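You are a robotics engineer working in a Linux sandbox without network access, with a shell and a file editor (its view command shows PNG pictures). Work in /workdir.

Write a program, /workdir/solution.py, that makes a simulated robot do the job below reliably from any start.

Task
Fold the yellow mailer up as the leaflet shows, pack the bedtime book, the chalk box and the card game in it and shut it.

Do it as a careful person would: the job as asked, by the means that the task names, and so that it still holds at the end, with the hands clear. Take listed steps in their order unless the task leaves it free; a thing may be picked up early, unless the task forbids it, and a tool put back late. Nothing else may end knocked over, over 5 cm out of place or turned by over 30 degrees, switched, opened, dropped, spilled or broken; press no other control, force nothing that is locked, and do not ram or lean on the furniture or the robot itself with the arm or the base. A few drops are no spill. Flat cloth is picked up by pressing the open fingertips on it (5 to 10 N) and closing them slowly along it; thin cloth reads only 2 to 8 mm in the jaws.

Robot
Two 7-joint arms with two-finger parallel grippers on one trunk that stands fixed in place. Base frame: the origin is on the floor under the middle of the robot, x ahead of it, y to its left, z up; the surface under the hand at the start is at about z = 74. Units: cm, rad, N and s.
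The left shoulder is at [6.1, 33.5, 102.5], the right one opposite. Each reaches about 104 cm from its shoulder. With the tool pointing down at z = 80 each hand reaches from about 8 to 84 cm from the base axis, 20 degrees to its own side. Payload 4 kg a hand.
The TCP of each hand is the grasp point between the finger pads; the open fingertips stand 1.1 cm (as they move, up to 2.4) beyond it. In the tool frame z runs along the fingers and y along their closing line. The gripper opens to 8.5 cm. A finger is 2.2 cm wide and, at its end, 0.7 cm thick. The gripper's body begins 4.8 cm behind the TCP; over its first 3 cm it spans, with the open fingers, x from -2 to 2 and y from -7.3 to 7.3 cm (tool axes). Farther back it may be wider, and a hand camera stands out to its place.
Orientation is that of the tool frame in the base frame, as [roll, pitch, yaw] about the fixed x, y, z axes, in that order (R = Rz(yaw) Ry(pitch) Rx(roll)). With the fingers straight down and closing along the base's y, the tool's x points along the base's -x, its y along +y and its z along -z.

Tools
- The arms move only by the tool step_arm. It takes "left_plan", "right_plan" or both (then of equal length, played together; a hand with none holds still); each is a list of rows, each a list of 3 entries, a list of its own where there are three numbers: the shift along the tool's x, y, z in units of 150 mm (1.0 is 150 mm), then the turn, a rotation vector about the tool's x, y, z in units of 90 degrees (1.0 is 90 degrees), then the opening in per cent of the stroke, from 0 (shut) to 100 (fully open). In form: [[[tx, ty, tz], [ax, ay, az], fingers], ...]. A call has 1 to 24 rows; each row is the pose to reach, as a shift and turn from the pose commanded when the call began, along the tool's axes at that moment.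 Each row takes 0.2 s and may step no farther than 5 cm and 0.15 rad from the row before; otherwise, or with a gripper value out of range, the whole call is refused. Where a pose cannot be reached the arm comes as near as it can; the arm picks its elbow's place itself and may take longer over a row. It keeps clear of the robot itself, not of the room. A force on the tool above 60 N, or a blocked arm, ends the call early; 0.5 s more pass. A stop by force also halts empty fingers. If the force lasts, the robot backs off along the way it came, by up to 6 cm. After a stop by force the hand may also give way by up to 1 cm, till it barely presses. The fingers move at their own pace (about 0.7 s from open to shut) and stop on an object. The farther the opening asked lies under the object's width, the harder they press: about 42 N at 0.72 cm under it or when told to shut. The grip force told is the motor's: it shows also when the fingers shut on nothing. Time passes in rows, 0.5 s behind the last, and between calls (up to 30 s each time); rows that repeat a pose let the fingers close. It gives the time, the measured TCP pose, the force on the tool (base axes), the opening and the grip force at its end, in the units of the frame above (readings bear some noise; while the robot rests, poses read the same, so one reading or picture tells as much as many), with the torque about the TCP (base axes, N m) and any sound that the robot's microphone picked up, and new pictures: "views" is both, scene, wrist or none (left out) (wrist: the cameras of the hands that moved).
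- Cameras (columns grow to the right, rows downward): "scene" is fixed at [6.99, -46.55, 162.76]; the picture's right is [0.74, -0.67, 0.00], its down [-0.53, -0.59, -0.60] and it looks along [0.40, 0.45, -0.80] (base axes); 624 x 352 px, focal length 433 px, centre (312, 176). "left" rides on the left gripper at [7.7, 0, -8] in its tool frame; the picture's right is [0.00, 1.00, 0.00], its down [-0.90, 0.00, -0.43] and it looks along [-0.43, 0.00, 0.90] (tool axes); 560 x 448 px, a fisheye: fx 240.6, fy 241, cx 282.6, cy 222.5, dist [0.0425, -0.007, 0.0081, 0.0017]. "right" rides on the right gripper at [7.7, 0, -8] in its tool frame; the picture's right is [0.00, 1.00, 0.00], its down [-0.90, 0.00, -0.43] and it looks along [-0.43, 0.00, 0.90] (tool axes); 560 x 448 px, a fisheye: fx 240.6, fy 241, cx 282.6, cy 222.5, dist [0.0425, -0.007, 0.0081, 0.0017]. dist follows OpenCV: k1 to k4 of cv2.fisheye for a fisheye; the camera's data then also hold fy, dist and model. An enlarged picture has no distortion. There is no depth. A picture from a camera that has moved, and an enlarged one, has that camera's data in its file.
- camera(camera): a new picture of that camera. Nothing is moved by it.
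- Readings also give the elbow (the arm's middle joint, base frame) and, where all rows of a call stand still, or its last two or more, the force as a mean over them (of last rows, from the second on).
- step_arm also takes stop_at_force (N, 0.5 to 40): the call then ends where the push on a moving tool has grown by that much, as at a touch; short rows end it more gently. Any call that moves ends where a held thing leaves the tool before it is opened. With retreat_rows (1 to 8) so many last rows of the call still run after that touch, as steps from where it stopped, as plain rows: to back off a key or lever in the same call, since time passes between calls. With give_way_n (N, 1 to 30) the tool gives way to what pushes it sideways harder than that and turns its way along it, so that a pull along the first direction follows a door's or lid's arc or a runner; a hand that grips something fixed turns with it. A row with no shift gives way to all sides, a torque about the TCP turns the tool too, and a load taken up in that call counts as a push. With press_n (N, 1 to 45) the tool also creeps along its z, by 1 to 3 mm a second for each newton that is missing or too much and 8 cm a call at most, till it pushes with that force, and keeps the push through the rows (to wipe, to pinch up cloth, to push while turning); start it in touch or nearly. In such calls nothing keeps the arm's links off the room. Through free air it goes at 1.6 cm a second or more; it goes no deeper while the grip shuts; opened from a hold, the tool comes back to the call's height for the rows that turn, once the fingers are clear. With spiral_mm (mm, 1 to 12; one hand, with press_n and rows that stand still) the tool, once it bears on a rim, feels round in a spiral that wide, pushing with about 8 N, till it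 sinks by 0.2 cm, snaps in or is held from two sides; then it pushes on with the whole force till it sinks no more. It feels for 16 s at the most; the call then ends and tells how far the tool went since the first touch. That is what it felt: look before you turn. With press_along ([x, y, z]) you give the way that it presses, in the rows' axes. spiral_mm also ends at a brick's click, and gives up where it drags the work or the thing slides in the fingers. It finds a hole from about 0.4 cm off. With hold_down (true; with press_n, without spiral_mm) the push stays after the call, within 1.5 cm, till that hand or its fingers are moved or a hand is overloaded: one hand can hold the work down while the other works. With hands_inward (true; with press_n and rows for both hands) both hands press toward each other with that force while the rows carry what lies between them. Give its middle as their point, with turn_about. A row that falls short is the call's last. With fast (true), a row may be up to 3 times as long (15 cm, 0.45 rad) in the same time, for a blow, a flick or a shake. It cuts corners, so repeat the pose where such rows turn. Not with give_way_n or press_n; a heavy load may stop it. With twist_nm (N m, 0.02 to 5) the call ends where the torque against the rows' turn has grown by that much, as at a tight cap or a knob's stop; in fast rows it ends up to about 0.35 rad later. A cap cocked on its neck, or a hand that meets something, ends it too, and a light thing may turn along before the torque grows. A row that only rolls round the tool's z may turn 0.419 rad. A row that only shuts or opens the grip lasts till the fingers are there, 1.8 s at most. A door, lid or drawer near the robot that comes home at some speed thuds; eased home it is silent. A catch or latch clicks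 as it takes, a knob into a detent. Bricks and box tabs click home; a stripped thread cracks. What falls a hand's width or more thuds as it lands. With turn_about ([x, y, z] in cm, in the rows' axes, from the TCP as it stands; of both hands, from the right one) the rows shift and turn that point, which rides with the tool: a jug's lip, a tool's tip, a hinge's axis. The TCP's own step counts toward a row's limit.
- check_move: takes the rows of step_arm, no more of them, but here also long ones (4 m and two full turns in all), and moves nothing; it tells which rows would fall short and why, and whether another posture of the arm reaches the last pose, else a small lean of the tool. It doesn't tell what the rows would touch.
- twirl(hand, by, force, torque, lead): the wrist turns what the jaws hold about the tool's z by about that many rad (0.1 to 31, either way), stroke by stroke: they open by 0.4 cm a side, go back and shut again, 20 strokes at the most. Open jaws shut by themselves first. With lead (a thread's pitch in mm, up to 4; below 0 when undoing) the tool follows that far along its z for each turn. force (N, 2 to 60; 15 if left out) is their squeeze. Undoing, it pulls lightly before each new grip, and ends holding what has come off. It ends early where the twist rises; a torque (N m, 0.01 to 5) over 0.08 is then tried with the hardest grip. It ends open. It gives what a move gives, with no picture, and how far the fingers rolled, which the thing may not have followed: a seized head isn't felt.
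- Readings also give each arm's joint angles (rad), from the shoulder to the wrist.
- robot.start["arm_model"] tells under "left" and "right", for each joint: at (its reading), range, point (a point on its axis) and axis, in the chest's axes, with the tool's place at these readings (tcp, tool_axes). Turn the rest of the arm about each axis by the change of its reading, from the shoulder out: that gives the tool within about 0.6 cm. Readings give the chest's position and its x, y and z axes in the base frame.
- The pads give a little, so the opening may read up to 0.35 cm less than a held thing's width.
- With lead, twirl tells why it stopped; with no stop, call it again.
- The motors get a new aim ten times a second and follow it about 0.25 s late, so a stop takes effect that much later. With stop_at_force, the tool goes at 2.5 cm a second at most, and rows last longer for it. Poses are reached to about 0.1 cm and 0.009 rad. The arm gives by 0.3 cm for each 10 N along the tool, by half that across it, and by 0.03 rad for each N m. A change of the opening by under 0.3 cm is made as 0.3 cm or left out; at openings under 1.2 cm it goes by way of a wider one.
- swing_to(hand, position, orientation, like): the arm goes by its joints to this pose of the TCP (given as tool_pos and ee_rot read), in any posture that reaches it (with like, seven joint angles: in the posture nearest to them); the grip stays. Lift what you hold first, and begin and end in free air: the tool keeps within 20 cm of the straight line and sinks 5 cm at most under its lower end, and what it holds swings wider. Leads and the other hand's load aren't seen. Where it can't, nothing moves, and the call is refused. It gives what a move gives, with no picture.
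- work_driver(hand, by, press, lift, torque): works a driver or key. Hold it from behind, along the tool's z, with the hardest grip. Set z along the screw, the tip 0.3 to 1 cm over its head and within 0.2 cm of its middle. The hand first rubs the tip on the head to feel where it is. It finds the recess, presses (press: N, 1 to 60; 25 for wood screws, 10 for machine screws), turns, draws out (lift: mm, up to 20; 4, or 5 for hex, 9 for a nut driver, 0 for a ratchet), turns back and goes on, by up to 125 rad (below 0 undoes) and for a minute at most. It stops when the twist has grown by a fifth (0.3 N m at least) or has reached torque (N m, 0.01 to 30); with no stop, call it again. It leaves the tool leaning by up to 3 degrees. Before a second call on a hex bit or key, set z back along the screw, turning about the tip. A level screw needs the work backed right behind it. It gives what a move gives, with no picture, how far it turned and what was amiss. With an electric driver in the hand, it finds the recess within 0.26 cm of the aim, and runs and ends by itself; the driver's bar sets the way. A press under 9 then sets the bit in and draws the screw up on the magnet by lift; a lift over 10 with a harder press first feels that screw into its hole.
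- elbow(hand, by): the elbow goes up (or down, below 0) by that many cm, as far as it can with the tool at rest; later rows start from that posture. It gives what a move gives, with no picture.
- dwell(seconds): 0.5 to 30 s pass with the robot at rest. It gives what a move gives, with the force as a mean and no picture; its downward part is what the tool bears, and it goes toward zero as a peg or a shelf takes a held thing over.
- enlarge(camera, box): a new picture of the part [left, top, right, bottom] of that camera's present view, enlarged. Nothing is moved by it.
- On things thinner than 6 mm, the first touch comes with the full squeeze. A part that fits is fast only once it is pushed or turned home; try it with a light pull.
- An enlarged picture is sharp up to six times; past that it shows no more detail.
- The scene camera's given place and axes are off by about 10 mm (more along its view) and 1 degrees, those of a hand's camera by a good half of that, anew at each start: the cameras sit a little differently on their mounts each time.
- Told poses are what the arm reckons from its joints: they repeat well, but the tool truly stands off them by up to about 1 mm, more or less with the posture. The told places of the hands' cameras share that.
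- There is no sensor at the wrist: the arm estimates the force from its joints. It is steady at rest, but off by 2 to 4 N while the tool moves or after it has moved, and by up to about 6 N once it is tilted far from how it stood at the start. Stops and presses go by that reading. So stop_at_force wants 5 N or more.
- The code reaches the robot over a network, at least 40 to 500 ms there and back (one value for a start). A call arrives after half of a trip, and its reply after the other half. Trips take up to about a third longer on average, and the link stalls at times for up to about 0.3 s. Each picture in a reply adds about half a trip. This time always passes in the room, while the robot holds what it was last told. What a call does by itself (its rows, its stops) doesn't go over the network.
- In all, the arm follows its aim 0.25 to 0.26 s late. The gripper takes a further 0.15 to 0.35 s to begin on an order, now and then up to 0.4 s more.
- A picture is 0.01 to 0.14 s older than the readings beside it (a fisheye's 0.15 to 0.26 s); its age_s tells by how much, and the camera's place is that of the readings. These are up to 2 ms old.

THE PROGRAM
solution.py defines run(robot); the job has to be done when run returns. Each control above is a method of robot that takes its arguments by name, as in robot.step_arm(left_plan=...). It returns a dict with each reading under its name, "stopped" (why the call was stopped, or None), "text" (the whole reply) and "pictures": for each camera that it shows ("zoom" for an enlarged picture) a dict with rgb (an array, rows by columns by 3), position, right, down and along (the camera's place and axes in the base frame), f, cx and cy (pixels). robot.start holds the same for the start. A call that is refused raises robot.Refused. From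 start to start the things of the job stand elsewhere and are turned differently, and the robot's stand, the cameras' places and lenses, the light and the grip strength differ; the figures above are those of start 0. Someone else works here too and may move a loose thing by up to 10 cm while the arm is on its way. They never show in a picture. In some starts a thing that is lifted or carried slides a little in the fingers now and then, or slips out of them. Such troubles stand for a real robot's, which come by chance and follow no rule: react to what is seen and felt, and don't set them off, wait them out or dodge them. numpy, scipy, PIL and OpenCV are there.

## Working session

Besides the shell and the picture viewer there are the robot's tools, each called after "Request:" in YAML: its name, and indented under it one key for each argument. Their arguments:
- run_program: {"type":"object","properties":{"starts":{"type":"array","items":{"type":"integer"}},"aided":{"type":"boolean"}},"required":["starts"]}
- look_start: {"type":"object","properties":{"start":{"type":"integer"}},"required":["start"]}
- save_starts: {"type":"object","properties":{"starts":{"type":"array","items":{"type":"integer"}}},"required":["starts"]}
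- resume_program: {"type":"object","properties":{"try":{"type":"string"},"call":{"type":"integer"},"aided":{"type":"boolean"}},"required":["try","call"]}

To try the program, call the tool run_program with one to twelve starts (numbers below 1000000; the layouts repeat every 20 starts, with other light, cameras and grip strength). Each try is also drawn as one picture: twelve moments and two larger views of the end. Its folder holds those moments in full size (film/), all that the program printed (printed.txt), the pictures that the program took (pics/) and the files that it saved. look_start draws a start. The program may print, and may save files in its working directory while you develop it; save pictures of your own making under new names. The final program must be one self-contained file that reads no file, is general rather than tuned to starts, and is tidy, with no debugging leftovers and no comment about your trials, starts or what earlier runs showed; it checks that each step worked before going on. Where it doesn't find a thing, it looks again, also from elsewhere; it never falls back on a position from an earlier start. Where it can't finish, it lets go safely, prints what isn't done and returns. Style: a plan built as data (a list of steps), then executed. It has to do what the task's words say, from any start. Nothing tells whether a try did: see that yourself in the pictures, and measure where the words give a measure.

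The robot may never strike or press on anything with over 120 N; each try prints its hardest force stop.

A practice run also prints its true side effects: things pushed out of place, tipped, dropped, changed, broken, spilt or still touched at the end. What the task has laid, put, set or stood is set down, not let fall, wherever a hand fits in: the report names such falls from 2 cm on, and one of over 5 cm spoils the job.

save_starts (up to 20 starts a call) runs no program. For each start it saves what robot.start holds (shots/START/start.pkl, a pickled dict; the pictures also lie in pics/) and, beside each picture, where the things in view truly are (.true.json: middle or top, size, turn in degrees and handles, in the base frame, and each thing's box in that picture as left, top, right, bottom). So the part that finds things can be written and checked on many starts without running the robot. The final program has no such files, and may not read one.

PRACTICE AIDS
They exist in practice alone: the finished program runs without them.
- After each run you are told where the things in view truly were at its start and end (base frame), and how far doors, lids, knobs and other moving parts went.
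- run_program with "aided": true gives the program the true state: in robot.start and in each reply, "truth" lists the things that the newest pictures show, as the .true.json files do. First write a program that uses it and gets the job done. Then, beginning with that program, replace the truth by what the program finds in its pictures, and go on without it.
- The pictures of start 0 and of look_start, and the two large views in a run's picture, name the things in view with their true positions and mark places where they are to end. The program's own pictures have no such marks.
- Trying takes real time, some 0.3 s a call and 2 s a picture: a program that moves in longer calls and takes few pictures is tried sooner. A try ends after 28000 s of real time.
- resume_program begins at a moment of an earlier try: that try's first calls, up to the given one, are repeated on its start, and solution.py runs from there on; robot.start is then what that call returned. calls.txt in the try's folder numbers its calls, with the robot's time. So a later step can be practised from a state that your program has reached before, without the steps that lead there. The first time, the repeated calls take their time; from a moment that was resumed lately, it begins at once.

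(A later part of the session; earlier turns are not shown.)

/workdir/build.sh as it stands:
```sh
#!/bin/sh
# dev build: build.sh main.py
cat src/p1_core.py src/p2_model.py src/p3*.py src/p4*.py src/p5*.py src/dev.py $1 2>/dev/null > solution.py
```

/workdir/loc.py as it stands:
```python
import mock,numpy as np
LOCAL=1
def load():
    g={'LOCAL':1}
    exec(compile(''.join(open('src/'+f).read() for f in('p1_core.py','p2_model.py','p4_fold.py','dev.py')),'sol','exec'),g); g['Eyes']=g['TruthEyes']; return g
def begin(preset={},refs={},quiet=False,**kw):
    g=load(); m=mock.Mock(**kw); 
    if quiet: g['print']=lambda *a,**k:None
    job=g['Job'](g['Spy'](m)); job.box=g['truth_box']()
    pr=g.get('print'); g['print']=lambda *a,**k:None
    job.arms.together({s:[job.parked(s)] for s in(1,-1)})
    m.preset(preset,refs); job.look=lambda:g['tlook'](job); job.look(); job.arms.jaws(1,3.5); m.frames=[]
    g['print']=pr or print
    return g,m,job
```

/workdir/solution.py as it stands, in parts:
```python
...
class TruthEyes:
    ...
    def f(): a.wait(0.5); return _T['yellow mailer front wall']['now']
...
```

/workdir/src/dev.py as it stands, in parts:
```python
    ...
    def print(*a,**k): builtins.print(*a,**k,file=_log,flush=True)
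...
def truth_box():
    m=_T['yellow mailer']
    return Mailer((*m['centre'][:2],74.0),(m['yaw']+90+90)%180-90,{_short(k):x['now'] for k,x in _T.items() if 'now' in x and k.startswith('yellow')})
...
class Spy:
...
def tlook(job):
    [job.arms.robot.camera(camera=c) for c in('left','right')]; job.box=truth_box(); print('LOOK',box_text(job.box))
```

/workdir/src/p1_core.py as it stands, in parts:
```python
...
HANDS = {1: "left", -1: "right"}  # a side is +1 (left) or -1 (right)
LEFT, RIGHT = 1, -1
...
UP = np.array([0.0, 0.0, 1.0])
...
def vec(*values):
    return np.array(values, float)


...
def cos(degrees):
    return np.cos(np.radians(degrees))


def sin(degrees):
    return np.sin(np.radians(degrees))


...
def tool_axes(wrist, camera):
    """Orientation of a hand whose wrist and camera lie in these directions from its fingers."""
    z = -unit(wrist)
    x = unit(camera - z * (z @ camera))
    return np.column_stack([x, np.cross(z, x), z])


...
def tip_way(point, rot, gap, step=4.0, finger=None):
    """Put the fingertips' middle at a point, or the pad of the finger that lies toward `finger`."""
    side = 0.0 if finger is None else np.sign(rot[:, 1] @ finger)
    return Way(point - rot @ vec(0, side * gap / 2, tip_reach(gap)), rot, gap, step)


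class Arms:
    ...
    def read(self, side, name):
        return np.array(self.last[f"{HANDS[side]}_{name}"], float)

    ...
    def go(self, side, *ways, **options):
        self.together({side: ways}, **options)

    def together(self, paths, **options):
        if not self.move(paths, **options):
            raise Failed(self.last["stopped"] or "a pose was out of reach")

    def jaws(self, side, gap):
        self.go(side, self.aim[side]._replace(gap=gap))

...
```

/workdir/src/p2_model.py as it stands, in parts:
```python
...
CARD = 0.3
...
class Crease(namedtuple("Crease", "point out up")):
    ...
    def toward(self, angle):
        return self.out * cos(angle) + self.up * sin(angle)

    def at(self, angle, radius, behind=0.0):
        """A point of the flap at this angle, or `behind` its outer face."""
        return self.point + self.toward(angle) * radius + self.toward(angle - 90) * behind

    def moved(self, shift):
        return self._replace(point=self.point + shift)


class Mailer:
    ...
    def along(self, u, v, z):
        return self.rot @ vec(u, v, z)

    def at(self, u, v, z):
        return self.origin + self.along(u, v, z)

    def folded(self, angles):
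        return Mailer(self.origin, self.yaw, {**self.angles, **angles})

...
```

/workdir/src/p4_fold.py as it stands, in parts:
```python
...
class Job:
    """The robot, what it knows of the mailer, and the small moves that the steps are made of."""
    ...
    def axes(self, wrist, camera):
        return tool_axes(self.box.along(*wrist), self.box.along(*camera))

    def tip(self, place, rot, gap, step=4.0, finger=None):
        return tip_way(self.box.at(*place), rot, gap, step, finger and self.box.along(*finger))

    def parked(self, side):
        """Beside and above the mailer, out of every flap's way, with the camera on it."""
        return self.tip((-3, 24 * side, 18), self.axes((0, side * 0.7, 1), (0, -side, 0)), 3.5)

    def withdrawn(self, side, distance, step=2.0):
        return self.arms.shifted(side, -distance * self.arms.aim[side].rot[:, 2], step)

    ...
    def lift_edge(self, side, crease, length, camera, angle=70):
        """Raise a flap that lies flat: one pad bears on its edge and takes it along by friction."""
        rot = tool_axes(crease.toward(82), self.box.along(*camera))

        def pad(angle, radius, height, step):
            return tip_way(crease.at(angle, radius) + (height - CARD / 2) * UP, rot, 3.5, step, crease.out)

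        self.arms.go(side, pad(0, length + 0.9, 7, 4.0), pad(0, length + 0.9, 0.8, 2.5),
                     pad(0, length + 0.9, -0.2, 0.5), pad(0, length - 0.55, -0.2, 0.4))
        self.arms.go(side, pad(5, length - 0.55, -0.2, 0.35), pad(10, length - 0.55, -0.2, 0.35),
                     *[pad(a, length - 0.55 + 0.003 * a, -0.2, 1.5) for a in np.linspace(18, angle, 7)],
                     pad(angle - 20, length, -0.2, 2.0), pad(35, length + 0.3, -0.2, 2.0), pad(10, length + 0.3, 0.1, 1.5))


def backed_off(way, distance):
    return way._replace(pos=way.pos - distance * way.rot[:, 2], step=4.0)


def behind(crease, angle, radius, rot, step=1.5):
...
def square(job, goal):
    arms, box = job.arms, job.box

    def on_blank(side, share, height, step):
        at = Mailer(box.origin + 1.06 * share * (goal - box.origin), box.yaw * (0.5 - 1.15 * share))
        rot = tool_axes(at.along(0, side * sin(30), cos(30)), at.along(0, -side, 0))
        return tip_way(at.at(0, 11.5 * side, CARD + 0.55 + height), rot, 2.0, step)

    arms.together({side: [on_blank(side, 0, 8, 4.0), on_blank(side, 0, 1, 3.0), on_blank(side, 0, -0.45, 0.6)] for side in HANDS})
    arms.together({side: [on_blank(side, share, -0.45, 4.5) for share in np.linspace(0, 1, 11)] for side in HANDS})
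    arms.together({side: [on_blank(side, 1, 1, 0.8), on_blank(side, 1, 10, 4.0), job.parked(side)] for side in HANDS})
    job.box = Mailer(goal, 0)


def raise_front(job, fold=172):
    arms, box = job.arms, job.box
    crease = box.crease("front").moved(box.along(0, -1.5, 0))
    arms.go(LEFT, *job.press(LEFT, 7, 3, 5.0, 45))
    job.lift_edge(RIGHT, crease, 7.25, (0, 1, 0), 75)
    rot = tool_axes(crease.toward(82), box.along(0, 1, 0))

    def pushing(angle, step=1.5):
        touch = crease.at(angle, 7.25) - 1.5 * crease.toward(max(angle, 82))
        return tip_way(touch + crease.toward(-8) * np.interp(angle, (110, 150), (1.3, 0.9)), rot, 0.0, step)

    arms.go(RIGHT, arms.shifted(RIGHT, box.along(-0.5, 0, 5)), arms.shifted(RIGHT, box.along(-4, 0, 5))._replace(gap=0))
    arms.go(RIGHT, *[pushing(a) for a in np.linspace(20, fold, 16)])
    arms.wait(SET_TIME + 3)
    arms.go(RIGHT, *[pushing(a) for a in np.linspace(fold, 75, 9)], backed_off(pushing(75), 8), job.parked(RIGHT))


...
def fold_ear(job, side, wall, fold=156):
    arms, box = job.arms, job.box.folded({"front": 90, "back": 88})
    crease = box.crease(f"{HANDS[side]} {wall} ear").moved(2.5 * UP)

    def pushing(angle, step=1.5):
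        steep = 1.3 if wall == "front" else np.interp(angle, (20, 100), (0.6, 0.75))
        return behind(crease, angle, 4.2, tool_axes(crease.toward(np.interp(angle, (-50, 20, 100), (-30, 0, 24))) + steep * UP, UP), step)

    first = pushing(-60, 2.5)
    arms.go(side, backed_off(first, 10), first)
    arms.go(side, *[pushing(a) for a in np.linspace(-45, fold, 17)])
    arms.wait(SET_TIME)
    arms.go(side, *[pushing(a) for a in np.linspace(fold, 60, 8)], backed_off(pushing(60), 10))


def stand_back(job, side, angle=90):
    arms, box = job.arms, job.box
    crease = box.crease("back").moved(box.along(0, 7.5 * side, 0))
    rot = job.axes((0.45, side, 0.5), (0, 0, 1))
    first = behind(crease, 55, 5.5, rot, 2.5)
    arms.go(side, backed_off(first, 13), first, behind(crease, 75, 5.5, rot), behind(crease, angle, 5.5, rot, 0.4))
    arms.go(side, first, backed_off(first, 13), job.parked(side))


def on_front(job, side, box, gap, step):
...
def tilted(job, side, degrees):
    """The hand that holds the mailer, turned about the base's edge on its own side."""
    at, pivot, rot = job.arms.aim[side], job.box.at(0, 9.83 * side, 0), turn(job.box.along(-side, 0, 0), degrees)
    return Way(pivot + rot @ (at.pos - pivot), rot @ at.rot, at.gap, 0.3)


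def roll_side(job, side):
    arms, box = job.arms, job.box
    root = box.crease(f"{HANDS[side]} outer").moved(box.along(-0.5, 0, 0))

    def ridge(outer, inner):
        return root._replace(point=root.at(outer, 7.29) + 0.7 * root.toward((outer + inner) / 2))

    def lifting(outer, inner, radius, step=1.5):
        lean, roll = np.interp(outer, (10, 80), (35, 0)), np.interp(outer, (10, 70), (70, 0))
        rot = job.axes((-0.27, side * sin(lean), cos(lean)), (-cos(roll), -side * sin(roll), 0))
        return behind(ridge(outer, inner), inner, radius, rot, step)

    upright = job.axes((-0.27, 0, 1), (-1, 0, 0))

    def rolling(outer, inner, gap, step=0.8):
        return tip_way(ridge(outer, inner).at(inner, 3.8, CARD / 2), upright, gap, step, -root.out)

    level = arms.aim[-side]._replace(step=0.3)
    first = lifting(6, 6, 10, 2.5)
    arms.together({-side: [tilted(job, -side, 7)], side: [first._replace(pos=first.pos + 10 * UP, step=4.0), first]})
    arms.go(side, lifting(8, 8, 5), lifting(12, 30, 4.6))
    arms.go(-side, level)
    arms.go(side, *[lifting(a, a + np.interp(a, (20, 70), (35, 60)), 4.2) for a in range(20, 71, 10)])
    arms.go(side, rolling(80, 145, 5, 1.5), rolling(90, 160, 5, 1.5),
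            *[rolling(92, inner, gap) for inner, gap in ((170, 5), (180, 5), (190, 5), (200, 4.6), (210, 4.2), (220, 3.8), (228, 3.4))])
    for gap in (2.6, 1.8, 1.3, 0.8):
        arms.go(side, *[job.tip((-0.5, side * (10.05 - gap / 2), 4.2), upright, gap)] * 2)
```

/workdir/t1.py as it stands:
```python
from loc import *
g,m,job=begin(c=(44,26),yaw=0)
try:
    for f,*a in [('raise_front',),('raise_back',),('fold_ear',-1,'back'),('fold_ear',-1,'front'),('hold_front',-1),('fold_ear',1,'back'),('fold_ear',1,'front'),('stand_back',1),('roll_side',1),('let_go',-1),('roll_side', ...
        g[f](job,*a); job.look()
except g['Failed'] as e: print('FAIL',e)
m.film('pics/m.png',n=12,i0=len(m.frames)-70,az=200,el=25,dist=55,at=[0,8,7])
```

```bash
cd /workdir && python3 - <<'E'
import re
s=open('src/p4_fold.py').read()
def sub(name,new):
    global s
    i=s.index('def '+name+'('); m=re.search(r'\n\n\n',s[i:]); j=i+m.start() if m else len(s)
    s=s[:i]+new.strip('\n')+(s[j:] if m else '\n')
sub('behind','''
def behind(crease, angle, length, overlap, rot, step=1.5):
    """Shut fingers, turned as given, against the outer face of a flap, `overlap` in from its far edge."""
    wrist = -rot[:, 2]
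    slope = max(angle, np.degrees(np.arctan2(wrist @ crease.up, wrist @ crease.out)))
    normal = crease.toward(slope - 90)
    corners = vec((1.1, 0.75, 0), (0.8, 1.3, -0.5))
    stand_off = max(corners[:, :2] @ abs(normal @ rot)[:2] - corners[:, 2] * (normal @ rot)[2]) + CARD / 2
    return tip_way(crease.at(angle, length) - overlap * crease.toward(slope) + stand_off * normal, rot, 0.0, step)
''')
s=s.replace('''        touch = crease.at(angle, 7.25) - 1.5 * crease.toward(max(angle, 82))
        return tip_way(touch + crease.toward(-8) * np.interp(angle, (110, 150), (1.3, 0.9)), rot, 0.0, step)
''','''        return behind(crease, angle, 7.25, np.interp(angle, (90, 150), (1.7, 2.2)), rot, step)
''')
s=s.replace("behind(crease, angle, 4.2, tool_axes(crease.toward(np.interp(angle, (-50, 20, 100), (-30, 0, 24))) + steep * UP, UP), step)","behind(crease, angle, 5.63, 1.4, tool_axes(crease.toward(np.interp(angle, (20, 100), (0, 24))) + steep * UP, UP), step)")
s=s.replace('''    first = pushing(-60, 2.5)
    arms.go(side, backed_off(first, 10), first)
    arms.go(side, *[pushing(a) for a in np.linspace(-45, fold, 17)])''','''    first = pushing(-40, 2.5)
    first = first._replace(pos=first.pos - 1.0 * crease.up)
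    arms.go(side, backed_off(first, 9), first)
    arms.go(side, *[pushing(a) for a in np.linspace(-40, fold, 17)])''')
sub('stand_back','''
def stand_back(job, side, angle=90):
    arms, box = job.arms, job.box
    crease = box.crease("back").moved(box.along(0, 7.7 * side, 0))
    rot = job.axes((0.05, side, 0.55), (0.45, 0, 1))
    first = behind(crease, 60, 4.5, 0, rot, 2.5)
    arms.go(side, backed_off(first, 8), first, behind(crease, 75, 4.5, 0, rot), behind(crease, angle, 4.5, 0, rot, 0.4))
    arms.go(side, first, backed_off(first, 8), job.tip((2, 20 * side, 11), rot, 0), job.parked(side))
''')
sub('roll_side','''
def roll_side(job, side):
    arms, box = job.arms, job.box
    root = box.crease(f"{HANDS[side]} outer").moved(box.along(-0.5, 0, 0))

    def ridge(outer, inner):
        return root._replace(point=root.at(outer, 7.29) + 0.7 * root.toward((outer + inner) / 2))

    def lifting(outer, inner, step=1.5):
        lean, roll = np.interp(outer, (20, 80), (42, 0)), np.interp(outer, (20, 70), (70, 0))
        rot = job.axes((-0.27, side * sin(lean), cos(lean)), (-cos(roll), -side * sin(roll), 0))
        return behind(ridge(outer, inner), inner, 7.1, 2.6, rot, step)

    upright = job.axes((-0.27, 0, 1), (-1, 0, 0))

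    def rolling(outer, inner, backing, step=0.8):
        touch = ridge(outer, inner).at(inner, 4.0, CARD / 2)
        return tip_way(touch, upright, backing - (touch - root.point) @ root.out, step, -root.out)

    level = arms.aim[-side]._replace(step=0.3)
    under = lifting(16, 16)
    arms.together({-side: [tilted(job, -side, 7)], side: [under._replace(pos=under.pos + 3 * root.out + 10 * UP, step=4.0)]})
    arms.go(side, under._replace(pos=under.pos + 3 * root.out, step=3.0), under, lifting(18, 30), lifting(20, 45))
    arms.go(-side, level)
    arms.go(side, *[lifting(a, a + np.interp(a, (20, 70), (35, 60))) for a in range(20, 71, 10)])
    arms.go(side, rolling(80, 145, 2.5, 1.0), rolling(90, 160, 2.5, 1.0),
            *[rolling(92, inner, np.interp(inner, (205, 230), (2.2, 0.3))) for inner in range(170, 231, 10)])
    for gap in (2.6, 1.8, 1.3, 0.8):
        arms.go(side, *[job.tip((-0.5, side * (10.05 - gap / 2), 4.2), upright, gap)] * 2)
''')
open('src/p4_fold.py','w').write(s)
E
cat > ed.py <<'E'
import re
class Ed:
    def __init__(s,f): s.f=f; s.s=open(f).read()
    def fn(s,new):
        new=new.strip('\n'); head=re.match(r'(def|class) \w+',new).group(0)
        m0=re.search(r'^'+head+r'\b',s.s,re.M)
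        if not m0: s.s=s.s.rstrip('\n')+'\n\n\n'+new+'\n'; return s.save()
        i=m0.start(); m=re.search(r'\n\n\n',s.s[i:]); s.s=s.s[:i]+new+(s.s[i+m.start():] if m else '\n'); return s.save()
    def rm(s,name):
        i=re.search(r'^(def|class) '+name+r'\b',s.s,re.M).start(); m=re.search(r'\n\n\n',s.s[i:]); s.s=s.s[:i]+(s.s[i+m.end():] if m else ''); return s.save()
    def rep(s,a,b,all=False):
        assert s.s.count(a)==1 or all and a in s.s,(s.s.count(a),a); s.s=s.s.replace(a,b); return s.save()
    def save(s): open(s.f,'w').write(s.s); return s
E
sed -i "s/('fold_ear',1,'back'),('fold_ear',1,'front')/('fold_ear',1,'front'),('fold_ear',1,'back')/" t1.py
time python3 t1.py 2>&1 | cut -c1-230 | tail -n +24 | grep -v "fold_ear:1[12]"
```

```text
[30] fold_ear:13 t88 R[0 0 0] g-0.0 e118 (44.1 26.1 0.0 0 t0) rbe=88  #297 Rb pad/R back ear=0 
LOOK (44.1 26.1 0.1) f=84 b=85 lfe=-6 lbe=-8 lt=-3 li=3 rfe=-6 rbe=88
[33] fold_ear:10 t90 R[0 0 0] g-0.0 e127 (44.1 26.1 0.0 0 t0)   #307  
[36] fold_ear:13 t102 R[0 0 0] g0.0 e132 (44.1 26.2 0.0 0 t0) f=85 b=84 rfe=90 rbe=88  #340 Ra pad/R front ear=1 
LOOK (44.1 26.2 0.2) f=85 b=84 lfe=-6 lbe=-7 lt=-3 li=3 rfe=90 rbe=88
[39] hold_front:3 t105 R[0 0 0] g4.0 e127 (44.1 26.2 0.0 0 t0)   #355  
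[40] hold_front:4 t106 R[0 0 0] g0.3 e127 (44.1 26.2 0.0 0 t0) f=90  #358 Ra pad/front=6 Rb pad/front=6 
[41] hold_front:5 t108 L[0 0 0] g3.5 e135 (44.1 26.2 0.0 0 t0)   #370 La pad/L inner=3 Lb pad/L inner=3 
LOOK (44.1 26.2 0.2) f=90 b=84 lfe=-6 lbe=-7 lt=-3 li=3 rfe=89 rbe=88
[44] fold_ear:10 t110 L[0 0 0] g0.0 e131 (44.1 26.2 0.0 0 t0)   #380  
[47] fold_ear:13 t123 L[0 0 0] g0.0 e130 (44.1 26.2 0.0 0 t0) lfe=89 lbe=-6  #413 Lb pad/L front ear=0 
LOOK (44.1 26.2 0.2) f=90 b=84 lfe=89 lbe=-6 lt=-3 li=3 rfe=89 rbe=88
[50] fold_ear:10 t125 L[0 0 0] g-0.0 e113 (44.1 26.2 0.0 0 t0)   #423  
[53] fold_ear:13 t137 L[0 0 0] g0.0 e122 (44.1 26.1 0.0 0 t0) lfe=89 lbe=86  #456 La pad/L back ear=1 
LOOK (44.1 26.1 0.1) f=90 b=87 lfe=89 lbe=86 lt=-3 li=2 rfe=88 rbe=87
[56] stand_back:5 t140 L[1 0 0] g0.0 e117 (44.0 26.2 0.2 0 t2) f=92 b=92 lw=23  #470 Ra pad/front=7 base/L front ear=0 base/R front ear=0 La link/L wing=1 base/R back ear=1 
[57] stand_back:6 t143 L[0 0 0] g3.5 e134 (44.1 26.1 0.1 0 t0) f=90 lw=15  #483  
LOOK (44.1 26.1 0.2) f=90 b=91 lfe=89 lbe=86 lw=15 lt=-3 li=2 rfe=88 rbe=87
[60] roll_side:20 t144 L[0 0 0] g0.0 e127 R[0 0 0] g0.3 e123 (44.1 26.1 1.2 0 t7) ro=7  #490  
[61] roll_side:21 t146 L[0 1 0] g-0.0 e121 (44.1 25.9 1.2 0 t7) lo=11 lt=8 li=8  #502 Lb step/L inner=8 L outer/L back ear=0 Lb fol/L inner=1 
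[62] roll_side:22 t148 R[0 0 0] g0.3 e127 (44.1 26.1 0.0 0 t0) b=90 lo=23  #508 Lb step/L inner=0 
[63] roll_side:23 t150 L[4 4 3] g-0.0 e139 (43.8 26.0 0.2 0 t2) f=92 b=72 lw=103 lo=72 lt=30 li=22  #522 Ra pad/front=9 Rb pad/front=11 Lb step/L inner=5 base/L front ear=2 base/R front ear=1 L wing/L inner=3 L outer/L front ear=2
[64] roll_side:24 t153 L[ 0 -2 14] g4.0 e139 (44.0 26.1 0.0 0 t0) f=90 b=77 lbe=89 lw=43 lo=89 lt=32 li=101  #536 Lb pad/L inner=16 L top/L back ear=124 L back ear/L inner=143 La pad/L outer=13 
[65] roll_side:27 t154 L[ 1 -6 19] g3.6 e138 (44.0 26.2 0.0 0 t0) lt=27 li=111  #540 Rb pad/front=7 L outer/L back ear=9 L top/L back ear=276 L back ear/L inner=354 Lb pad/L inner=38 L outer/L front ear=0 La pad/L outer=19 
[66] roll_side:27 t155 L[ 1 -9 19] g3.4 e138 (44.0 26.3 0.0 0 t0) li=113 rbe=86  #544 L outer/L back ear=12 L top/L back ear=294 L back ear/L inner=376 La pad/L outer=24 Lb pad/L inner=42 
[67] roll_side:27 t156 L[  1 -10  19] g3.2 e138 (44.0 26.4 0.0 0 t0)   #548 L top/L back ear=305 L back ear/L inner=381 
[68] roll_side:27 t156 L[  1 -12  19] g3.0 e138 (44.0 26.5 0.0 0 t0) b=79 lt=30  #552 L top/L back ear=317 
LOOK (44.0 26.5 0.5) f=90 b=79 lfe=90 lbe=89 lw=43 lo=89 lt=30 li=114 rfe=88 rbe=86 ro=6
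[71] let_go:1 t158 R[0 0 0] g4.0 e127 (44.0 26.7 0.0 0 t0) lt=33 li=115  #555 L outer/L back ear=10 L back ear/L inner=352 
[72] let_go:2 t160 R[0 0 0] g3.5 e139 (44.0 26.7 0.0 0 t0) b=81 lt=38  #565 L top/L back ear=328 L back ear/L inner=339 
LOOK (44.0 26.7 0.2) f=90 b=81 lfe=90 lbe=89 lw=43 lo=89 lt=38 li=116 rfe=88 rbe=86 ro=6
[75] roll_side:20 t161 L[ 0  1 16] g1.8 e137 R[0 0 0] g0.0 e132 (44.0 26.8 1.1 0 t6) lt=44 li=118  #572 L top/L back ear=370 L back ear/L inner=307 La pad/L outer=36 
[76] roll_side:21 t163 R[ 0 -1  1] g-0.0 e127 (44.0 26.6 0.9 0 t5) b=85 lt=79 li=100 ro=14 rt=9 ri=8 ['sound: click'] #584 L top/L back ear=445 La pad/L outer=43 L front ear/L inner=19 Ra step/R inner=1 Ra fol/R inner=1 
[77] roll_side:22 t164 L[0 3 8] g1.0 e138 (44.0 26.4 0.0 0 t0) b=87 lt=88 li=92 ro=24  #589 L front ear/L inner=8 L top/L back ear=149 L back ear/L inner=20 La pad/L outer=13 Lb pad/L inner=6 
[78] roll_side:23 t167 R[ 1 -1  0] g-0.0 e134 (43.9 26.4 0.0 0 t0) rbe=88 ro=70 rt=34 ri=28  #603 L top/L back ear=4 La pad/L outer=10 Lb pad/L inner=17 R outer/R front ear=1 R outer/R back ear=0 L outer/L back ear=0 Ra pad/R inne
[79] roll_side:24 t170 R[ 0 -2  4] g3.9 e128 (43.9 26.4 0.0 0 t0) rfe=90 rbe=90 ro=90 rt=69 ri=68  #617 L top/L back ear=1 Rb pad/R outer=3 
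[80] roll_side:27 t171 R[ 0 -3  4] g2.6 e128 (43.9 26.4 0.0 0 t0) rt=76 ri=79  #621  
[81] roll_side:27 t172 R[ 0 -3  3] g1.8 e128 (43.9 26.4 0.0 0 t0) rt=79 ri=87  #625 L outer/L front ear=0 
[82] roll_side:27 t172 R[ 0 -3  2] g1.3 e128 (43.9 26.4 0.0 0 t0) rt=81 ri=93  #629  
[83] roll_side:27 t173 R[ 0 -2  2] g1.0 e129 (43.9 26.4 0.0 0 t0) rt=89 ['sound: click'] #633 Rb pad/R outer=11 Ra pad/R inner=7 
LOOK (43.9 26.4 0.1) f=90 b=87 lfe=90 lbe=90 lw=43 lo=90 lt=89 li=92 rfe=90 rbe=90 ro=90 rt=89 ri=92
real	0m27.767s
user	0m27.845s
sys	0m0.068s
```

```bash
cd /workdir && python3 - <<'E'
from ed import Ed
e=Ed('src/p4_fold.py')
e.fn('''
def stand_back(job, side):
    arms = job.arms

    def on_wing(box, angle, gap, step):
        rise = box.crease("lid").toward(box.angles["lid"])
        crease = box.crease(f"{HANDS[side]} wing")
        return tip_way(crease.at(angle, 3.0) + 6.0 * rise, tool_axes(crease.toward(angle) + 0.8 * rise, rise), gap, step)

    around = on_wing(job.box, -5, 6.0, 2.5)
    arms.go(side, backed_off(around, 8), around)
    upright = on_wing(job.box.folded({"back": 90, "lid": -8}), -20, 0, 0.5)
    arms.go(side, upright._replace(gap=2.0))
    arms.jaws(side, 0)
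    arms.jaws(side, 5)
    arms.go(side, job.withdrawn(side, 6, 3.0), job.parked(side))
''')
E
sed -i "s/('let_go',-1),/('let_go',-1),('stand_back',-1),/" t1.py
time python3 t1.py 2>&1 | cut -c1-230 | tail -n +45 | grep -v "fold_ear:1[12]"
```

```text
[56] stand_back:9 t139 L[0 0 0] g6.0 e124 (44.1 26.1 0.0 0 t0)   #466 Ra pad/front=6 Rb pad/front=6 
[57] stand_back:11 t140 L[0 0 0] g2.0 e118 (44.1 26.1 0.0 0 t0) b=82 lw=-3  #472 La pad/L wing=0 
[58] stand_back:12 t141 L[ 0 -1  0] g0.3 e118 (44.0 26.2 0.1 0 t0) b=88 l=-6 lw=-20  #475 La pad/L wing=9 Lb pad/L wing=9 
[59] stand_back:13 t143 L[0 0 0] g5.0 e118 (44.1 26.2 0.0 0 t0) lw=-9  #478  
[60] stand_back:14 t144 L[0 0 0] g3.5 e134 (44.1 26.2 0.0 0 t0)   #487  {'left j6': 1.98}
LOOK (44.1 26.2 0.2) f=90 b=87 l=-6 lfe=89 lbe=86 lw=-9 lt=-3 li=2 rfe=88 rbe=87
[63] roll_side:20 t146 L[0 0 0] g0.0 e126 R[0 0 0] g0.3 e123 (44.1 26.1 1.2 0 t7) ro=7  #494  
[64] roll_side:21 t148 L[0 1 0] g-0.0 e121 (44.1 26.0 1.2 0 t7) lo=12 lt=7 li=8  #506 Lb step/L inner=3 Lb fol/L inner=1 
[65] roll_side:22 t149 R[0 0 0] g0.3 e127 (44.1 26.1 0.0 0 t0) lo=24 lt=9  #512  
[66] roll_side:23 t152 L[1 1 0] g-0.0 e139 (44.0 26.1 0.2 0 t2) f=92 lo=68 lt=34 li=29  #526 L outer/L back ear=1 base/L front ear=0 base/R front ear=0 Lb pad/L inner=1 
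[67] roll_side:24 t155 L[0 0 3] g3.9 e138 (44.1 26.2 0.0 0 t0) f=90 lbe=89 lo=89 lt=70 li=69 rbe=86  #540 L outer/L front ear=0 L back ear/L inner=2 La pad/L outer=1 
[68] roll_side:27 t156 L[0 0 2] g2.6 e138 (44.1 26.2 0.0 0 t0) lt=76 li=80  #544  
[69] roll_side:27 t157 L[0 0 2] g1.8 e138 (44.1 26.2 0.0 0 t0) lt=80 li=88  #548  
[70] roll_side:27 t157 L[0 0 1] g1.3 e138 (44.1 26.2 0.0 0 t0) lt=82 li=93  #552  
[71] roll_side:27 t158 L[2 1 0] g1.0 e138 (44.1 26.2 0.0 0 t0) lt=88 ['sound: click'] #556 L front ear/L inner=2 La pad/L outer=12 Lb pad/L inner=16 
LOOK (44.1 26.2 0.3) f=90 b=87 l=-5 lfe=90 lbe=90 lw=-8 lo=89 lt=88 li=92 rfe=88 rbe=86 ro=7
[74] let_go:1 t159 R[0 0 0] g4.0 e127 (44.0 26.3 0.0 0 t0)   #559  
[75] let_go:2 t161 R[0 0 0] g3.5 e139 (44.0 26.3 0.0 0 t0) li=91 ro=5  #570  
LOOK (44.0 26.3 0.1) f=90 b=87 l=-5 lfe=90 lbe=90 lw=-8 lo=89 lt=89 li=91 rfe=88 rbe=86 ro=5
[78] stand_back:9 t163 R[0 0 0] g6.0 e125 (44.0 26.3 0.0 0 t0)   #580  
[79] stand_back:11 t164 R[0 0 0] g2.0 e120 (44.1 26.3 0.1 0 t0) rw=-7  #584 La pad/L outer=14 Lb pad/L inner=8 L top/L back ear=2 Rb pad/R wing=0 
[80] stand_back:12 t165 R[ 0 -1 -1] g0.3 e120 (44.0 26.3 0.1 0 t0) b=90 l=-8 rw=-20  #587 Ra pad/R wing=12 Rb pad/R wing=12 L back ear/L inner=0 La pad/L outer=10 Lb pad/L inner=16 
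[81] stand_back:13 t166 R[0 0 0] g5.0 e120 (44.0 26.3 0.1 0 t0) rw=-9  #590 Lb pad/L inner=8 
[82] stand_back:14 t168 R[0 0 0] g3.5 e140 (44.0 26.3 0.1 0 t0)   #599 Lb pad/L inner=16 
LOOK (44.0 26.3 0.1) f=90 b=90 l=-8 lfe=90 lbe=90 lw=-8 lo=89 lt=89 li=92 rfe=87 rbe=86 rw=-9 ro=4
[85] roll_side:20 t169 L[0 0 0] g1.0 e137 R[0 0 0] g0.0 e132 (44.0 26.5 1.1 0 t6)   #606  
[86] roll_side:21 t172 R[0 0 0] g-0.0 e126 (44.0 26.5 1.1 0 t6) ro=15 rt=6 ri=5  #618 Ra step/R inner=1 Ra fol/R inner=1 
[87] roll_side:22 t173 L[0 0 0] g1.0 e138 (44.0 26.3 0.1 0 t0) ro=24 rt=9 ri=7  #623  
[88] roll_side:23 t176 R[ 1 -1  0] g-0.0 e134 (44.0 26.4 0.0 0 t0) lw=-7 rbe=88 ro=67 rt=35 ri=29  #637 La pad/L outer=13 R outer/R back ear=0 R outer/R front ear=1 Ra pad/R inner=1 
[89] roll_side:24 t178 R[0 0 3] g3.9 e128 (44.0 26.3 0.0 0 t0) rfe=90 rbe=90 ro=89 rt=70 ri=69  #651 L front ear/L inner=1 Rb pad/R outer=1 
[90] roll_side:27 t179 R[0 0 3] g2.6 e128 (44.0 26.3 0.0 0 t0) rt=77 ri=79  #655  
[91] roll_side:27 t180 R[0 0 2] g1.8 e128 (44.0 26.3 0.0 0 t0) rt=80 ri=87  #659 R front ear/R inner=1 L back ear/L inner=0 R back ear/R inner=2 
[92] roll_side:27 t181 R[0 0 1] g1.3 e129 (44.0 26.3 0.0 0 t0) rt=82 ri=92  #663  
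[93] roll_side:27 t182 R[0 1 0] g1.0 e129 (44.0 26.2 0.1 0 t0) rt=89 ['sound: click'] #667 Lb pad/L inner=9 Ra pad/R inner=7 Rb pad/R outer=10 
LOOK (44.0 26.2 0.1) f=90 b=89 l=-7 lfe=90 lbe=90 lw=-7 lo=89 lt=89 li=92 rfe=90 rbe=90 rw=-8 ro=89 rt=89 ri=92
real	0m29.828s
user	0m29.889s
sys	0m0.061s
```

```bash
cd /workdir && sed -i 's/folded({"back": 90, "lid": -8})/folded({"back": 92, "lid": -8})/' src/p4_fold.py && cat > e.py <<'E'
Eyes=TruthEyes
def run(robot):
    job=Job(Spy(robot)); job.box=truth_box(); a=job.arms
    try:
        square(job,vec(np.clip(job.box.origin[0],43,46),26,74)); tlook(job)
        for f,*x in [(raise_front,),(raise_back,),(fold_ear,-1,'back'),(fold_ear,-1,'front'),(hold_front,-1),(fold_ear,1,'back'),(fold_ear,1,'front'),(stand_back,1),(roll_side,1),(let_go,-1),(stand_back,-1),(roll_side,-1),(let_go,-1),(let_go,1)]:
            f(job,*x); tlook(job)
    except Failed as e: print('FAIL',e)
E
./build.sh e.py
```

```text
(no output)
```

Request:
run_program:
  starts: [1]
  aided: true

```text
start 1: the program ran to its end; ended at 163 s after 52 calls; force stops 0; side effects: none; picture: runs/019_start1/film.png
truly, at the start (base frame, cm): yellow mailer middle [44.3, 11.9, 74.1], turned -119.0 degrees; bedtime book middle [53.2, -39.5, 75.3], turned 109.0 degrees; yellow mailer inside top [44.6, 11.7, 74.3], turned -119.0 degrees; chalk box middle [50.3, -31.2, 75.3], turned 19.0 degrees; card game middle [47.4, -22.9, 75.3], turned 19.0 degrees; yellow mailer back wall middle [52.9, 7.2, 74.1], turned to -0.0 degrees (shut 90.0, open 0.0); gift tray middle [50.3, -31.2, 74.5], turned 19.0 degrees; yellow mailer front wall middle [35.7, 16.6, 74.1], turned to 0.0 degrees (shut 90.0, open 0.0); yellow mailer right outer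 wall middle [37.8, 0.0, 74.1], turned to 0.0 degrees (shut 90.0, open 0.0); yellow mailer left outer wall middle [50.7, 23.8, 74.1], turned to 0.0 degrees (shut 90.0, open 0.0); yellow mailer right back ear middle [46.9, -3.5, 74.1], turned to 0.0 degrees (shut 90.0, open 0.0); yellow mailer left back ear middle [58.6, 18.1, 74.1], turned to 0.0 degrees (shut 90.0, open 0.0); yellow mailer right front ear middle [29.9, 5.8, 74.1], turned to -0.0 degrees (shut 90.0, open 0.0); yellow mailer left front ear middle [41.6, 27.3, 74.1], turned to -0.0 degrees (shut 90.0, open 0.0); yellow mailer right wall top middle [35.9, -3.5, 74.1], turned to 0.0 degrees (shut 90.0, open 0.0); yellow mailer left wall top middle [52.6, 27.3, 74.1], turned to 0.0 degrees (shut 90.0, open 0.0)
truly, at the end (base frame, cm): yellow mailer middle [38.1, 16.3, 74.1], turned -84.0 degrees; bedtime book middle [53.2, -39.5, 75.3], turned 109.0 degrees; yellow mailer inside top [38.5, 16.3, 74.3], turned -84.0 degrees; chalk box middle [50.3, -31.2, 75.3], turned 19.0 degrees; card game middle [47.4, -22.9, 75.3], turned 19.0 degrees; yellow mailer left front ear middle [27.3, 27.4, 75.0], turned to -0.0 degrees (shut 90.0, open 0.0); yellow mailer back wall middle [44.8, 17.0, 77.8], turned to 80.7 degrees (shut 90.0, open 0.0); yellow mailer front wall middle [28.5, 15.2, 75.0], turned to 13.2 degrees (shut 90.0, open 0.0); yellow mailer lid middle [46.4, 17.2, 87.3], turned to -0.2 degrees (shut 90.0, open 0.0); yellow mailer left outer wall middle [36.6, 29.7, 74.2], turned to 0.0 degrees (shut 90.0, open 0.0); yellow mailer left back ear middle [44.5, 29.1, 77.5], turned to -21.9 degrees (shut 90.0, open 0.0); yellow mailer right back ear middle [43.2, 7.1, 78.1], turned to 86.1 degrees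 (shut 90.0, open 0.0); yellow mailer left wall top middle [36.2, 33.6, 74.2], turned to -0.4 degrees (shut 90.0, open 0.0); yellow mailer left lid wing middle [45.1, 28.6, 87.3], turned to 0.0 degrees (shut 90.0, open 0.0); yellow mailer left inner wall middle [35.8, 37.5, 74.2], turned to 0.4 degrees (shut 90.0, open 0.0); yellow mailer right outer wall middle [39.6, 2.8, 74.2], turned to 0.0 degrees (shut 90.0, open 0.0)
truly, parts that move: yellow mailer back wall turns from 90 (shut) to 0 (open) degrees: -0 at the start, -0.1 to 97 on the way, 80.7 at the end; yellow mailer front wall turns from 90 (shut) to 0 (open) degrees: 0 at the start, 0 to 13.5 on the way, 13.2 at the end; yellow mailer right outer wall turns from 90 (shut) to 0 (open) degrees: 0 at the start, 0 to 0.6 on the way, 0 at the end; yellow mailer left outer wall turns from 90 (shut) to 0 (open) degrees: 0 at the start, -5.9 to 0.4 on the way, 0 at the end; yellow mailer right back ear turns from 90 (shut) to 0 (open) degrees: 0 at the start, -52.1 to 148.3 on the way, 86.1 at the end; yellow mailer left back ear turns from 90 (shut) to 0 (open) degrees: 0 at the start, -46.7 to 0.1 on the way, -21.9 at the end; yellow mailer right front ear turns from 90 (shut) to 0 (open) degrees: -0 at the start, -0 to 0.6 on the way, 0.6 at the end; yellow mailer left front ear turns from 90 (shut) to 0 (open) degrees: -0 at the start, -0 to -0 on the way, -0 at the end
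```

```bash
cd /workdir && ./lg 1 140 | grep -v "fold_ear:1[02]"
```

```text
runs/019_start1/ 06:21:32
[1] square:8 t5 L[0 3 7] g2.0 e130 R[-2 -3  8] g2.0 e131 (44.3 11.9 0.0 -29 t0)   
[2] square:9 t8 L[ 2 -1  8] g2.0 e132 R[-1 -5  7] g2.0 e119 (43.8 23.8 0.0 -10 t0)   
[3] square:10 t12 L[-1  2 -2] g3.5 e130 R[-1  0 -1] g3.5 e143 (43.8 23.9 0.1 -10 t0)   
LOOK (43.8 23.9 -10.0) 
[6] raise_front:3 t16 L[-2  3 24] g5.2 e122 (43.8 23.9 0.0 -10 t0)   
[7] lift_edge:7 t22 R[-8  2  4] g3.6 e123 (43.8 23.9 0.0 -10 t0)   
[8] lift_edge:9 t26 R[0 1 0] g3.5 e124 (43.9 23.8 0.0 -10 t0) f=12  
[9] raise_front:10 t28 R[0 0 1] g0.0 e127 (43.9 23.8 0.0 -10 t0)   
[10] raise_front:11 t33 R[0 1 2] g0.0 e122 (43.9 23.8 0.0 -10 t0)   
[11] raise_front:12 t42 L[-1  4 24] g5.2 e122 R[0 1 1] g0.0 e122 (43.9 23.8 0.0 -10 t0)   
[12] raise_front:13 t48 R[-1 -2  0] g3.5 e140 (43.9 23.8 0.0 -10 t0)   
LOOK (43.9 23.8 -10.0) f=14
[15] lift_edge:7 t54 R[-4 -9  6] g3.7 e127 (43.9 23.8 0.0 -10 t0)   
[16] lift_edge:9 t58 R[-2  0  1] g3.5 e128 (43.9 23.8 0.0 -10 t0) rbe=29  
[17] raise_back:3 t60 R[ 0 -3 -1] g3.5 e122 (43.9 23.8 0.0 -10 t0) rbe=38  
[18] raise_back:4 t61 R[ 0 -4 -1] g0.3 e122 (43.9 23.8 0.0 -10 t0) rbe=55  
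[19] raise_back:5 t63 L[ 1  3 -3] g4.9 e124 (43.9 23.9 0.1 -10 t0)  ['stopped in row 4 (left hand): the held thing left the tool; the comman
[20] raise_back:5 t67 L[-4  4 26] g8.6 e119 (43.9 23.9 0.1 -10 t0)   
[21] raise_back:7 t73 R[-1 -3 -1] g0.3 e101 (43.9 23.9 0.1 -10 t0) rbe=3 b=82  
[22] raise_back:7 t78 R[  1 -11  18] g0.7 e131 (43.6 23.9 0.1 -11 t0) rbe=-49 lbe=-22 b=147  
[23] raise_back:8 t88 L[-3  4 26] g8.6 e119 R[-2 -7 15] g0.5 e131 (43.6 23.9 0.1 -11 t0) rbe=-52 lbe=-46 b=152  
[24] raise_back:9 t91 R[-3 -1 -4] g0.3 e103 (43.8 23.9 0.4 -10 t1) lt=2 rbe=-3 li=2 lo=-5 lbe=-23 b=97  
[25] raise_back:10 t93 R[-2 -2 -2] g3.5 e103 (43.8 23.9 0.1 -10 t0) lt=0 rbe=-9 li=0 lo=0 b=90  
[26] raise_back:11 t96 R[ 0 -2 -1] g3.5 e140 (43.8 23.9 0.1 -10 t0)   
LOOK (43.8 23.9 -10.0) f=14 b=91 lbe=-23 rbe=-10
[30] fold_ear:11 t104 R[-4 -2 -1] g0.0 e117 (43.8 23.9 0.1 -10 t0) rbe=148 b=82  
[32] fold_ear:13 t114 R[-2 -1 -2] g0.0 e121 (43.8 23.9 0.1 -10 t0) rbe=86 b=81  
LOOK (43.8 23.9 -10.0) f=14 b=82 lbe=-23 rbe=86
[36] fold_ear:11 t122 R[ 0 -3  0] g0.0 e124 (43.9 23.9 0.1 -10 t0) rbe=103  
[38] fold_ear:13 t132 R[ 0 -2 -1] g0.0 e133 (43.9 23.9 0.1 -10 t0) rbe=86 b=78  
LOOK (43.9 23.9 -10.0) f=14 b=81 lbe=-23 rbe=86
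[41] hold_front:3 t137 R[ 1 -2  1] g4.0 e129 (43.9 23.9 0.1 -10 t0)   
[42] hold_front:4 t139 R[ 1 -2  0] g0.0 e129 (43.9 23.9 0.1 -10 t0)   
[43] hold_front:5 t142 L[ 0  2 -2] g3.5 e133 (43.9 23.9 0.0 -10 t0)   
LOOK (43.9 23.9 -10.0) f=14 b=79 lbe=-23 rbe=86
[47] fold_ear:11 t149 L[ 1  2 -2] g0.0 e123 (38.1 16.3 0.0 6 t0) b=80  
[49] fold_ear:13 t159 L[ 0  3 -1] g0.0 e122 (38.1 16.3 0.0 6 t0)   
LOOK (38.1 16.3 6.0) f=13 b=81 lbe=-22 rbe=86
FAIL a pose was out of reach
```

```bash
cd /workdir && python3 - <<'E'
from ed import Ed
e=Ed('src/p4_fold.py')
i=e.s.index("        self.arms.go(side, pad(0, length + 0.9, 7, 4.0)"); j=e.s.index("\n\n\ndef backed_off")
e.s=e.s[:i]+'''        clear, bearing = length + 0.8, length - 0.55
        self.arms.go(side, pad(0, clear, 7, 4.0), pad(0, clear, 0.8, 2.5), pad(0, clear, -0.2, 0.5), pad(0, bearing, -0.2, 0.4))
        self.arms.go(side, pad(5, bearing, -0.2, 0.35), pad(13, bearing, -0.2, 0.5), pad(13, clear, -0.2, 0.7), pad(0, clear, 0.15, 0.8))
        self.arms.go(side, pad(0, bearing, 0.15, 0.5), pad(0, bearing, 0.15, 0.5),
                     *[pad(a, bearing + 0.003 * a, -0.9, 1.5) for a in np.linspace(16, angle, 7)],
                     pad(angle - 20, length, -0.9, 2.0), pad(35, length + 0.3, -0.9, 2.0), pad(10, length + 0.3, 0, 1.5))'''+e.s[j:]
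e.rep("return behind(crease, angle, 7.25, np.interp(angle, (90, 150), (1.7, 2.2)), rot, step)","return behind(crease, angle, np.interp(angle, (40, 70), (6.9, 7.25)), np.interp(angle, (90, 150), (1.7, 2.2)), rot, step)")
e.rep('''    arms.go(RIGHT, *[pushing(a) for a in np.linspace(20, fold, 16)])''','''    low = pushing(16)
    arms.go(RIGHT, low._replace(pos=low.pos + 1.2 * crease.out), low._replace(step=0.6), *[pushing(a) for a in np.linspace(24, fold, 16)])''')
e.rep("1.06 * share","1.1 * share").rep("1.15 * share","1.25 * share").rep("-0.45","-0.9",True).rep("np.linspace(0, 1, 11)","np.linspace(0, 1, 16)")
E
./build.sh e.py
```

```text
(no output)
```

Request:
run_program:
  starts: [1]
  aided: true

```text
start 1: the program ran to its end; ended at 188 s after 60 calls; force stops 0; side effects: none; picture: runs/020_start1/film.png
truly, at the start (base frame, cm): yellow mailer middle [44.3, 11.9, 74.1], turned -119.0 degrees; bedtime book middle [53.2, -39.5, 75.3], turned 109.0 degrees; yellow mailer inside top [44.6, 11.7, 74.3], turned -119.0 degrees; chalk box middle [50.3, -31.2, 75.3], turned 19.0 degrees; card game middle [47.4, -22.9, 75.3], turned 19.0 degrees; yellow mailer back wall middle [52.9, 7.2, 74.1], turned to -0.0 degrees (shut 90.0, open 0.0); gift tray middle [50.3, -31.2, 74.5], turned 19.0 degrees; yellow mailer front wall middle [35.7, 16.6, 74.1], turned to 0.0 degrees (shut 90.0, open 0.0); yellow mailer right outer wall middle [37.8, 0.0, 74.1], turned to 0.0 degrees (shut 90.0, open 0.0); yellow mailer left outer wall middle [50.7, 23.8, 74.1], turned to 0.0 degrees (shut 90.0, open 0.0); yellow mailer right back ear middle [46.9, -3.5, 74.1], turned to 0.0 degrees (shut 90.0, open 0.0); yellow mailer left back ear middle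 [58.6, 18.1, 74.1], turned to 0.0 degrees (shut 90.0, open 0.0); yellow mailer right front ear middle [29.9, 5.8, 74.1], turned to -0.0 degrees (shut 90.0, open 0.0); yellow mailer left front ear middle [41.6, 27.3, 74.1], turned to -0.0 degrees (shut 90.0, open 0.0); yellow mailer right wall top middle [35.9, -3.5, 74.1], turned to 0.0 degrees (shut 90.0, open 0.0); yellow mailer left wall top middle [52.6, 27.3, 74.1], turned to 0.0 degrees (shut 90.0, open 0.0)
truly, at the end (base frame, cm): yellow mailer middle [44.4, 25.3, 74.2], turned -92.0 degrees; bedtime book middle [53.2, -39.5, 75.3], turned 109.0 degrees; yellow mailer inside top [44.8, 25.3, 74.3], turned -92.0 degrees; chalk box middle [50.3, -31.2, 75.3], turned 19.0 degrees; card game middle [47.4, -22.9, 75.3], turned 19.0 degrees; yellow mailer right front ear middle [34.4, 13.3, 74.2], turned to 0.0 degrees (shut 90.0, open 0.0); yellow mailer front wall middle [34.6, 25.6, 74.2], turned to 0.0 degrees (shut 90.0, open 0.0); yellow mailer left back ear middle [54.4, 37.3, 74.2], turned to 0.0 degrees (shut 90.0, open 0.0); yellow mailer right outer wall middle [44.0, 11.8, 74.2], turned to -0.0 degrees (shut 90.0, open 0.0); yellow mailer left inner wall middle [44.9, 46.7, 74.2], turned to 0.4 degrees (shut 90.0, open 0.0); yellow mailer left wall top middle [44.8, 42.8, 74.2], turned to -0.4 degrees (shut 90.0, open 0.0); yellow mailer left outer wall middle [44.7, 38.8, 74.2], turned to 0.0 degrees (shut 90.0, open 0.0); yellow mailer right wall top middle [43.9, 7.8, 74.2], turned to 0.3 degrees (shut 90.0, open 0.0); yellow mailer left lid wing middle [64.1, 36.2, 74.2], turned to 0.0 degrees (shut 90.0, open 0.0); yellow mailer right inner wall middle [43.8, 3.9, 74.2], turned to 0.1 degrees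 (shut 90.0, open 0.0); yellow mailer right back ear middle [53.7, 12.8, 74.2], turned to 0.0 degrees (shut 90.0, open 0.0)
truly, parts that move: yellow mailer back wall turns from 90 (shut) to 0 (open) degrees: -0 at the start, -0 to -0 on the way, -0 at the end; yellow mailer front wall turns from 90 (shut) to 0 (open) degrees: 0 at the start, 0 to 0.1 on the way, 0 at the end; yellow mailer right outer wall turns from 90 (shut) to 0 (open) degrees: 0 at the start, 0 to 0 on the way, -0 at the end; yellow mailer left outer wall turns from 90 (shut) to 0 (open) degrees: 0 at the start, 0 to 0 on the way, 0 at the end; yellow mailer right back ear turns from 90 (shut) to 0 (open) degrees: 0 at the start, 0 to 0 on the way, 0 at the end; yellow mailer left back ear turns from 90 (shut) to 0 (open) degrees: 0 at the start, 0 to 0 on the way, 0 at the end; yellow mailer right front ear turns from 90 (shut) to 0 (open) degrees: -0 at the start, -0 to -0 on the way, 0 at the end; yellow mailer left front ear turns from 90 (shut) to 0 (open) degrees: -0 at the start, -0 to -0 on the way, -0 at the end
```

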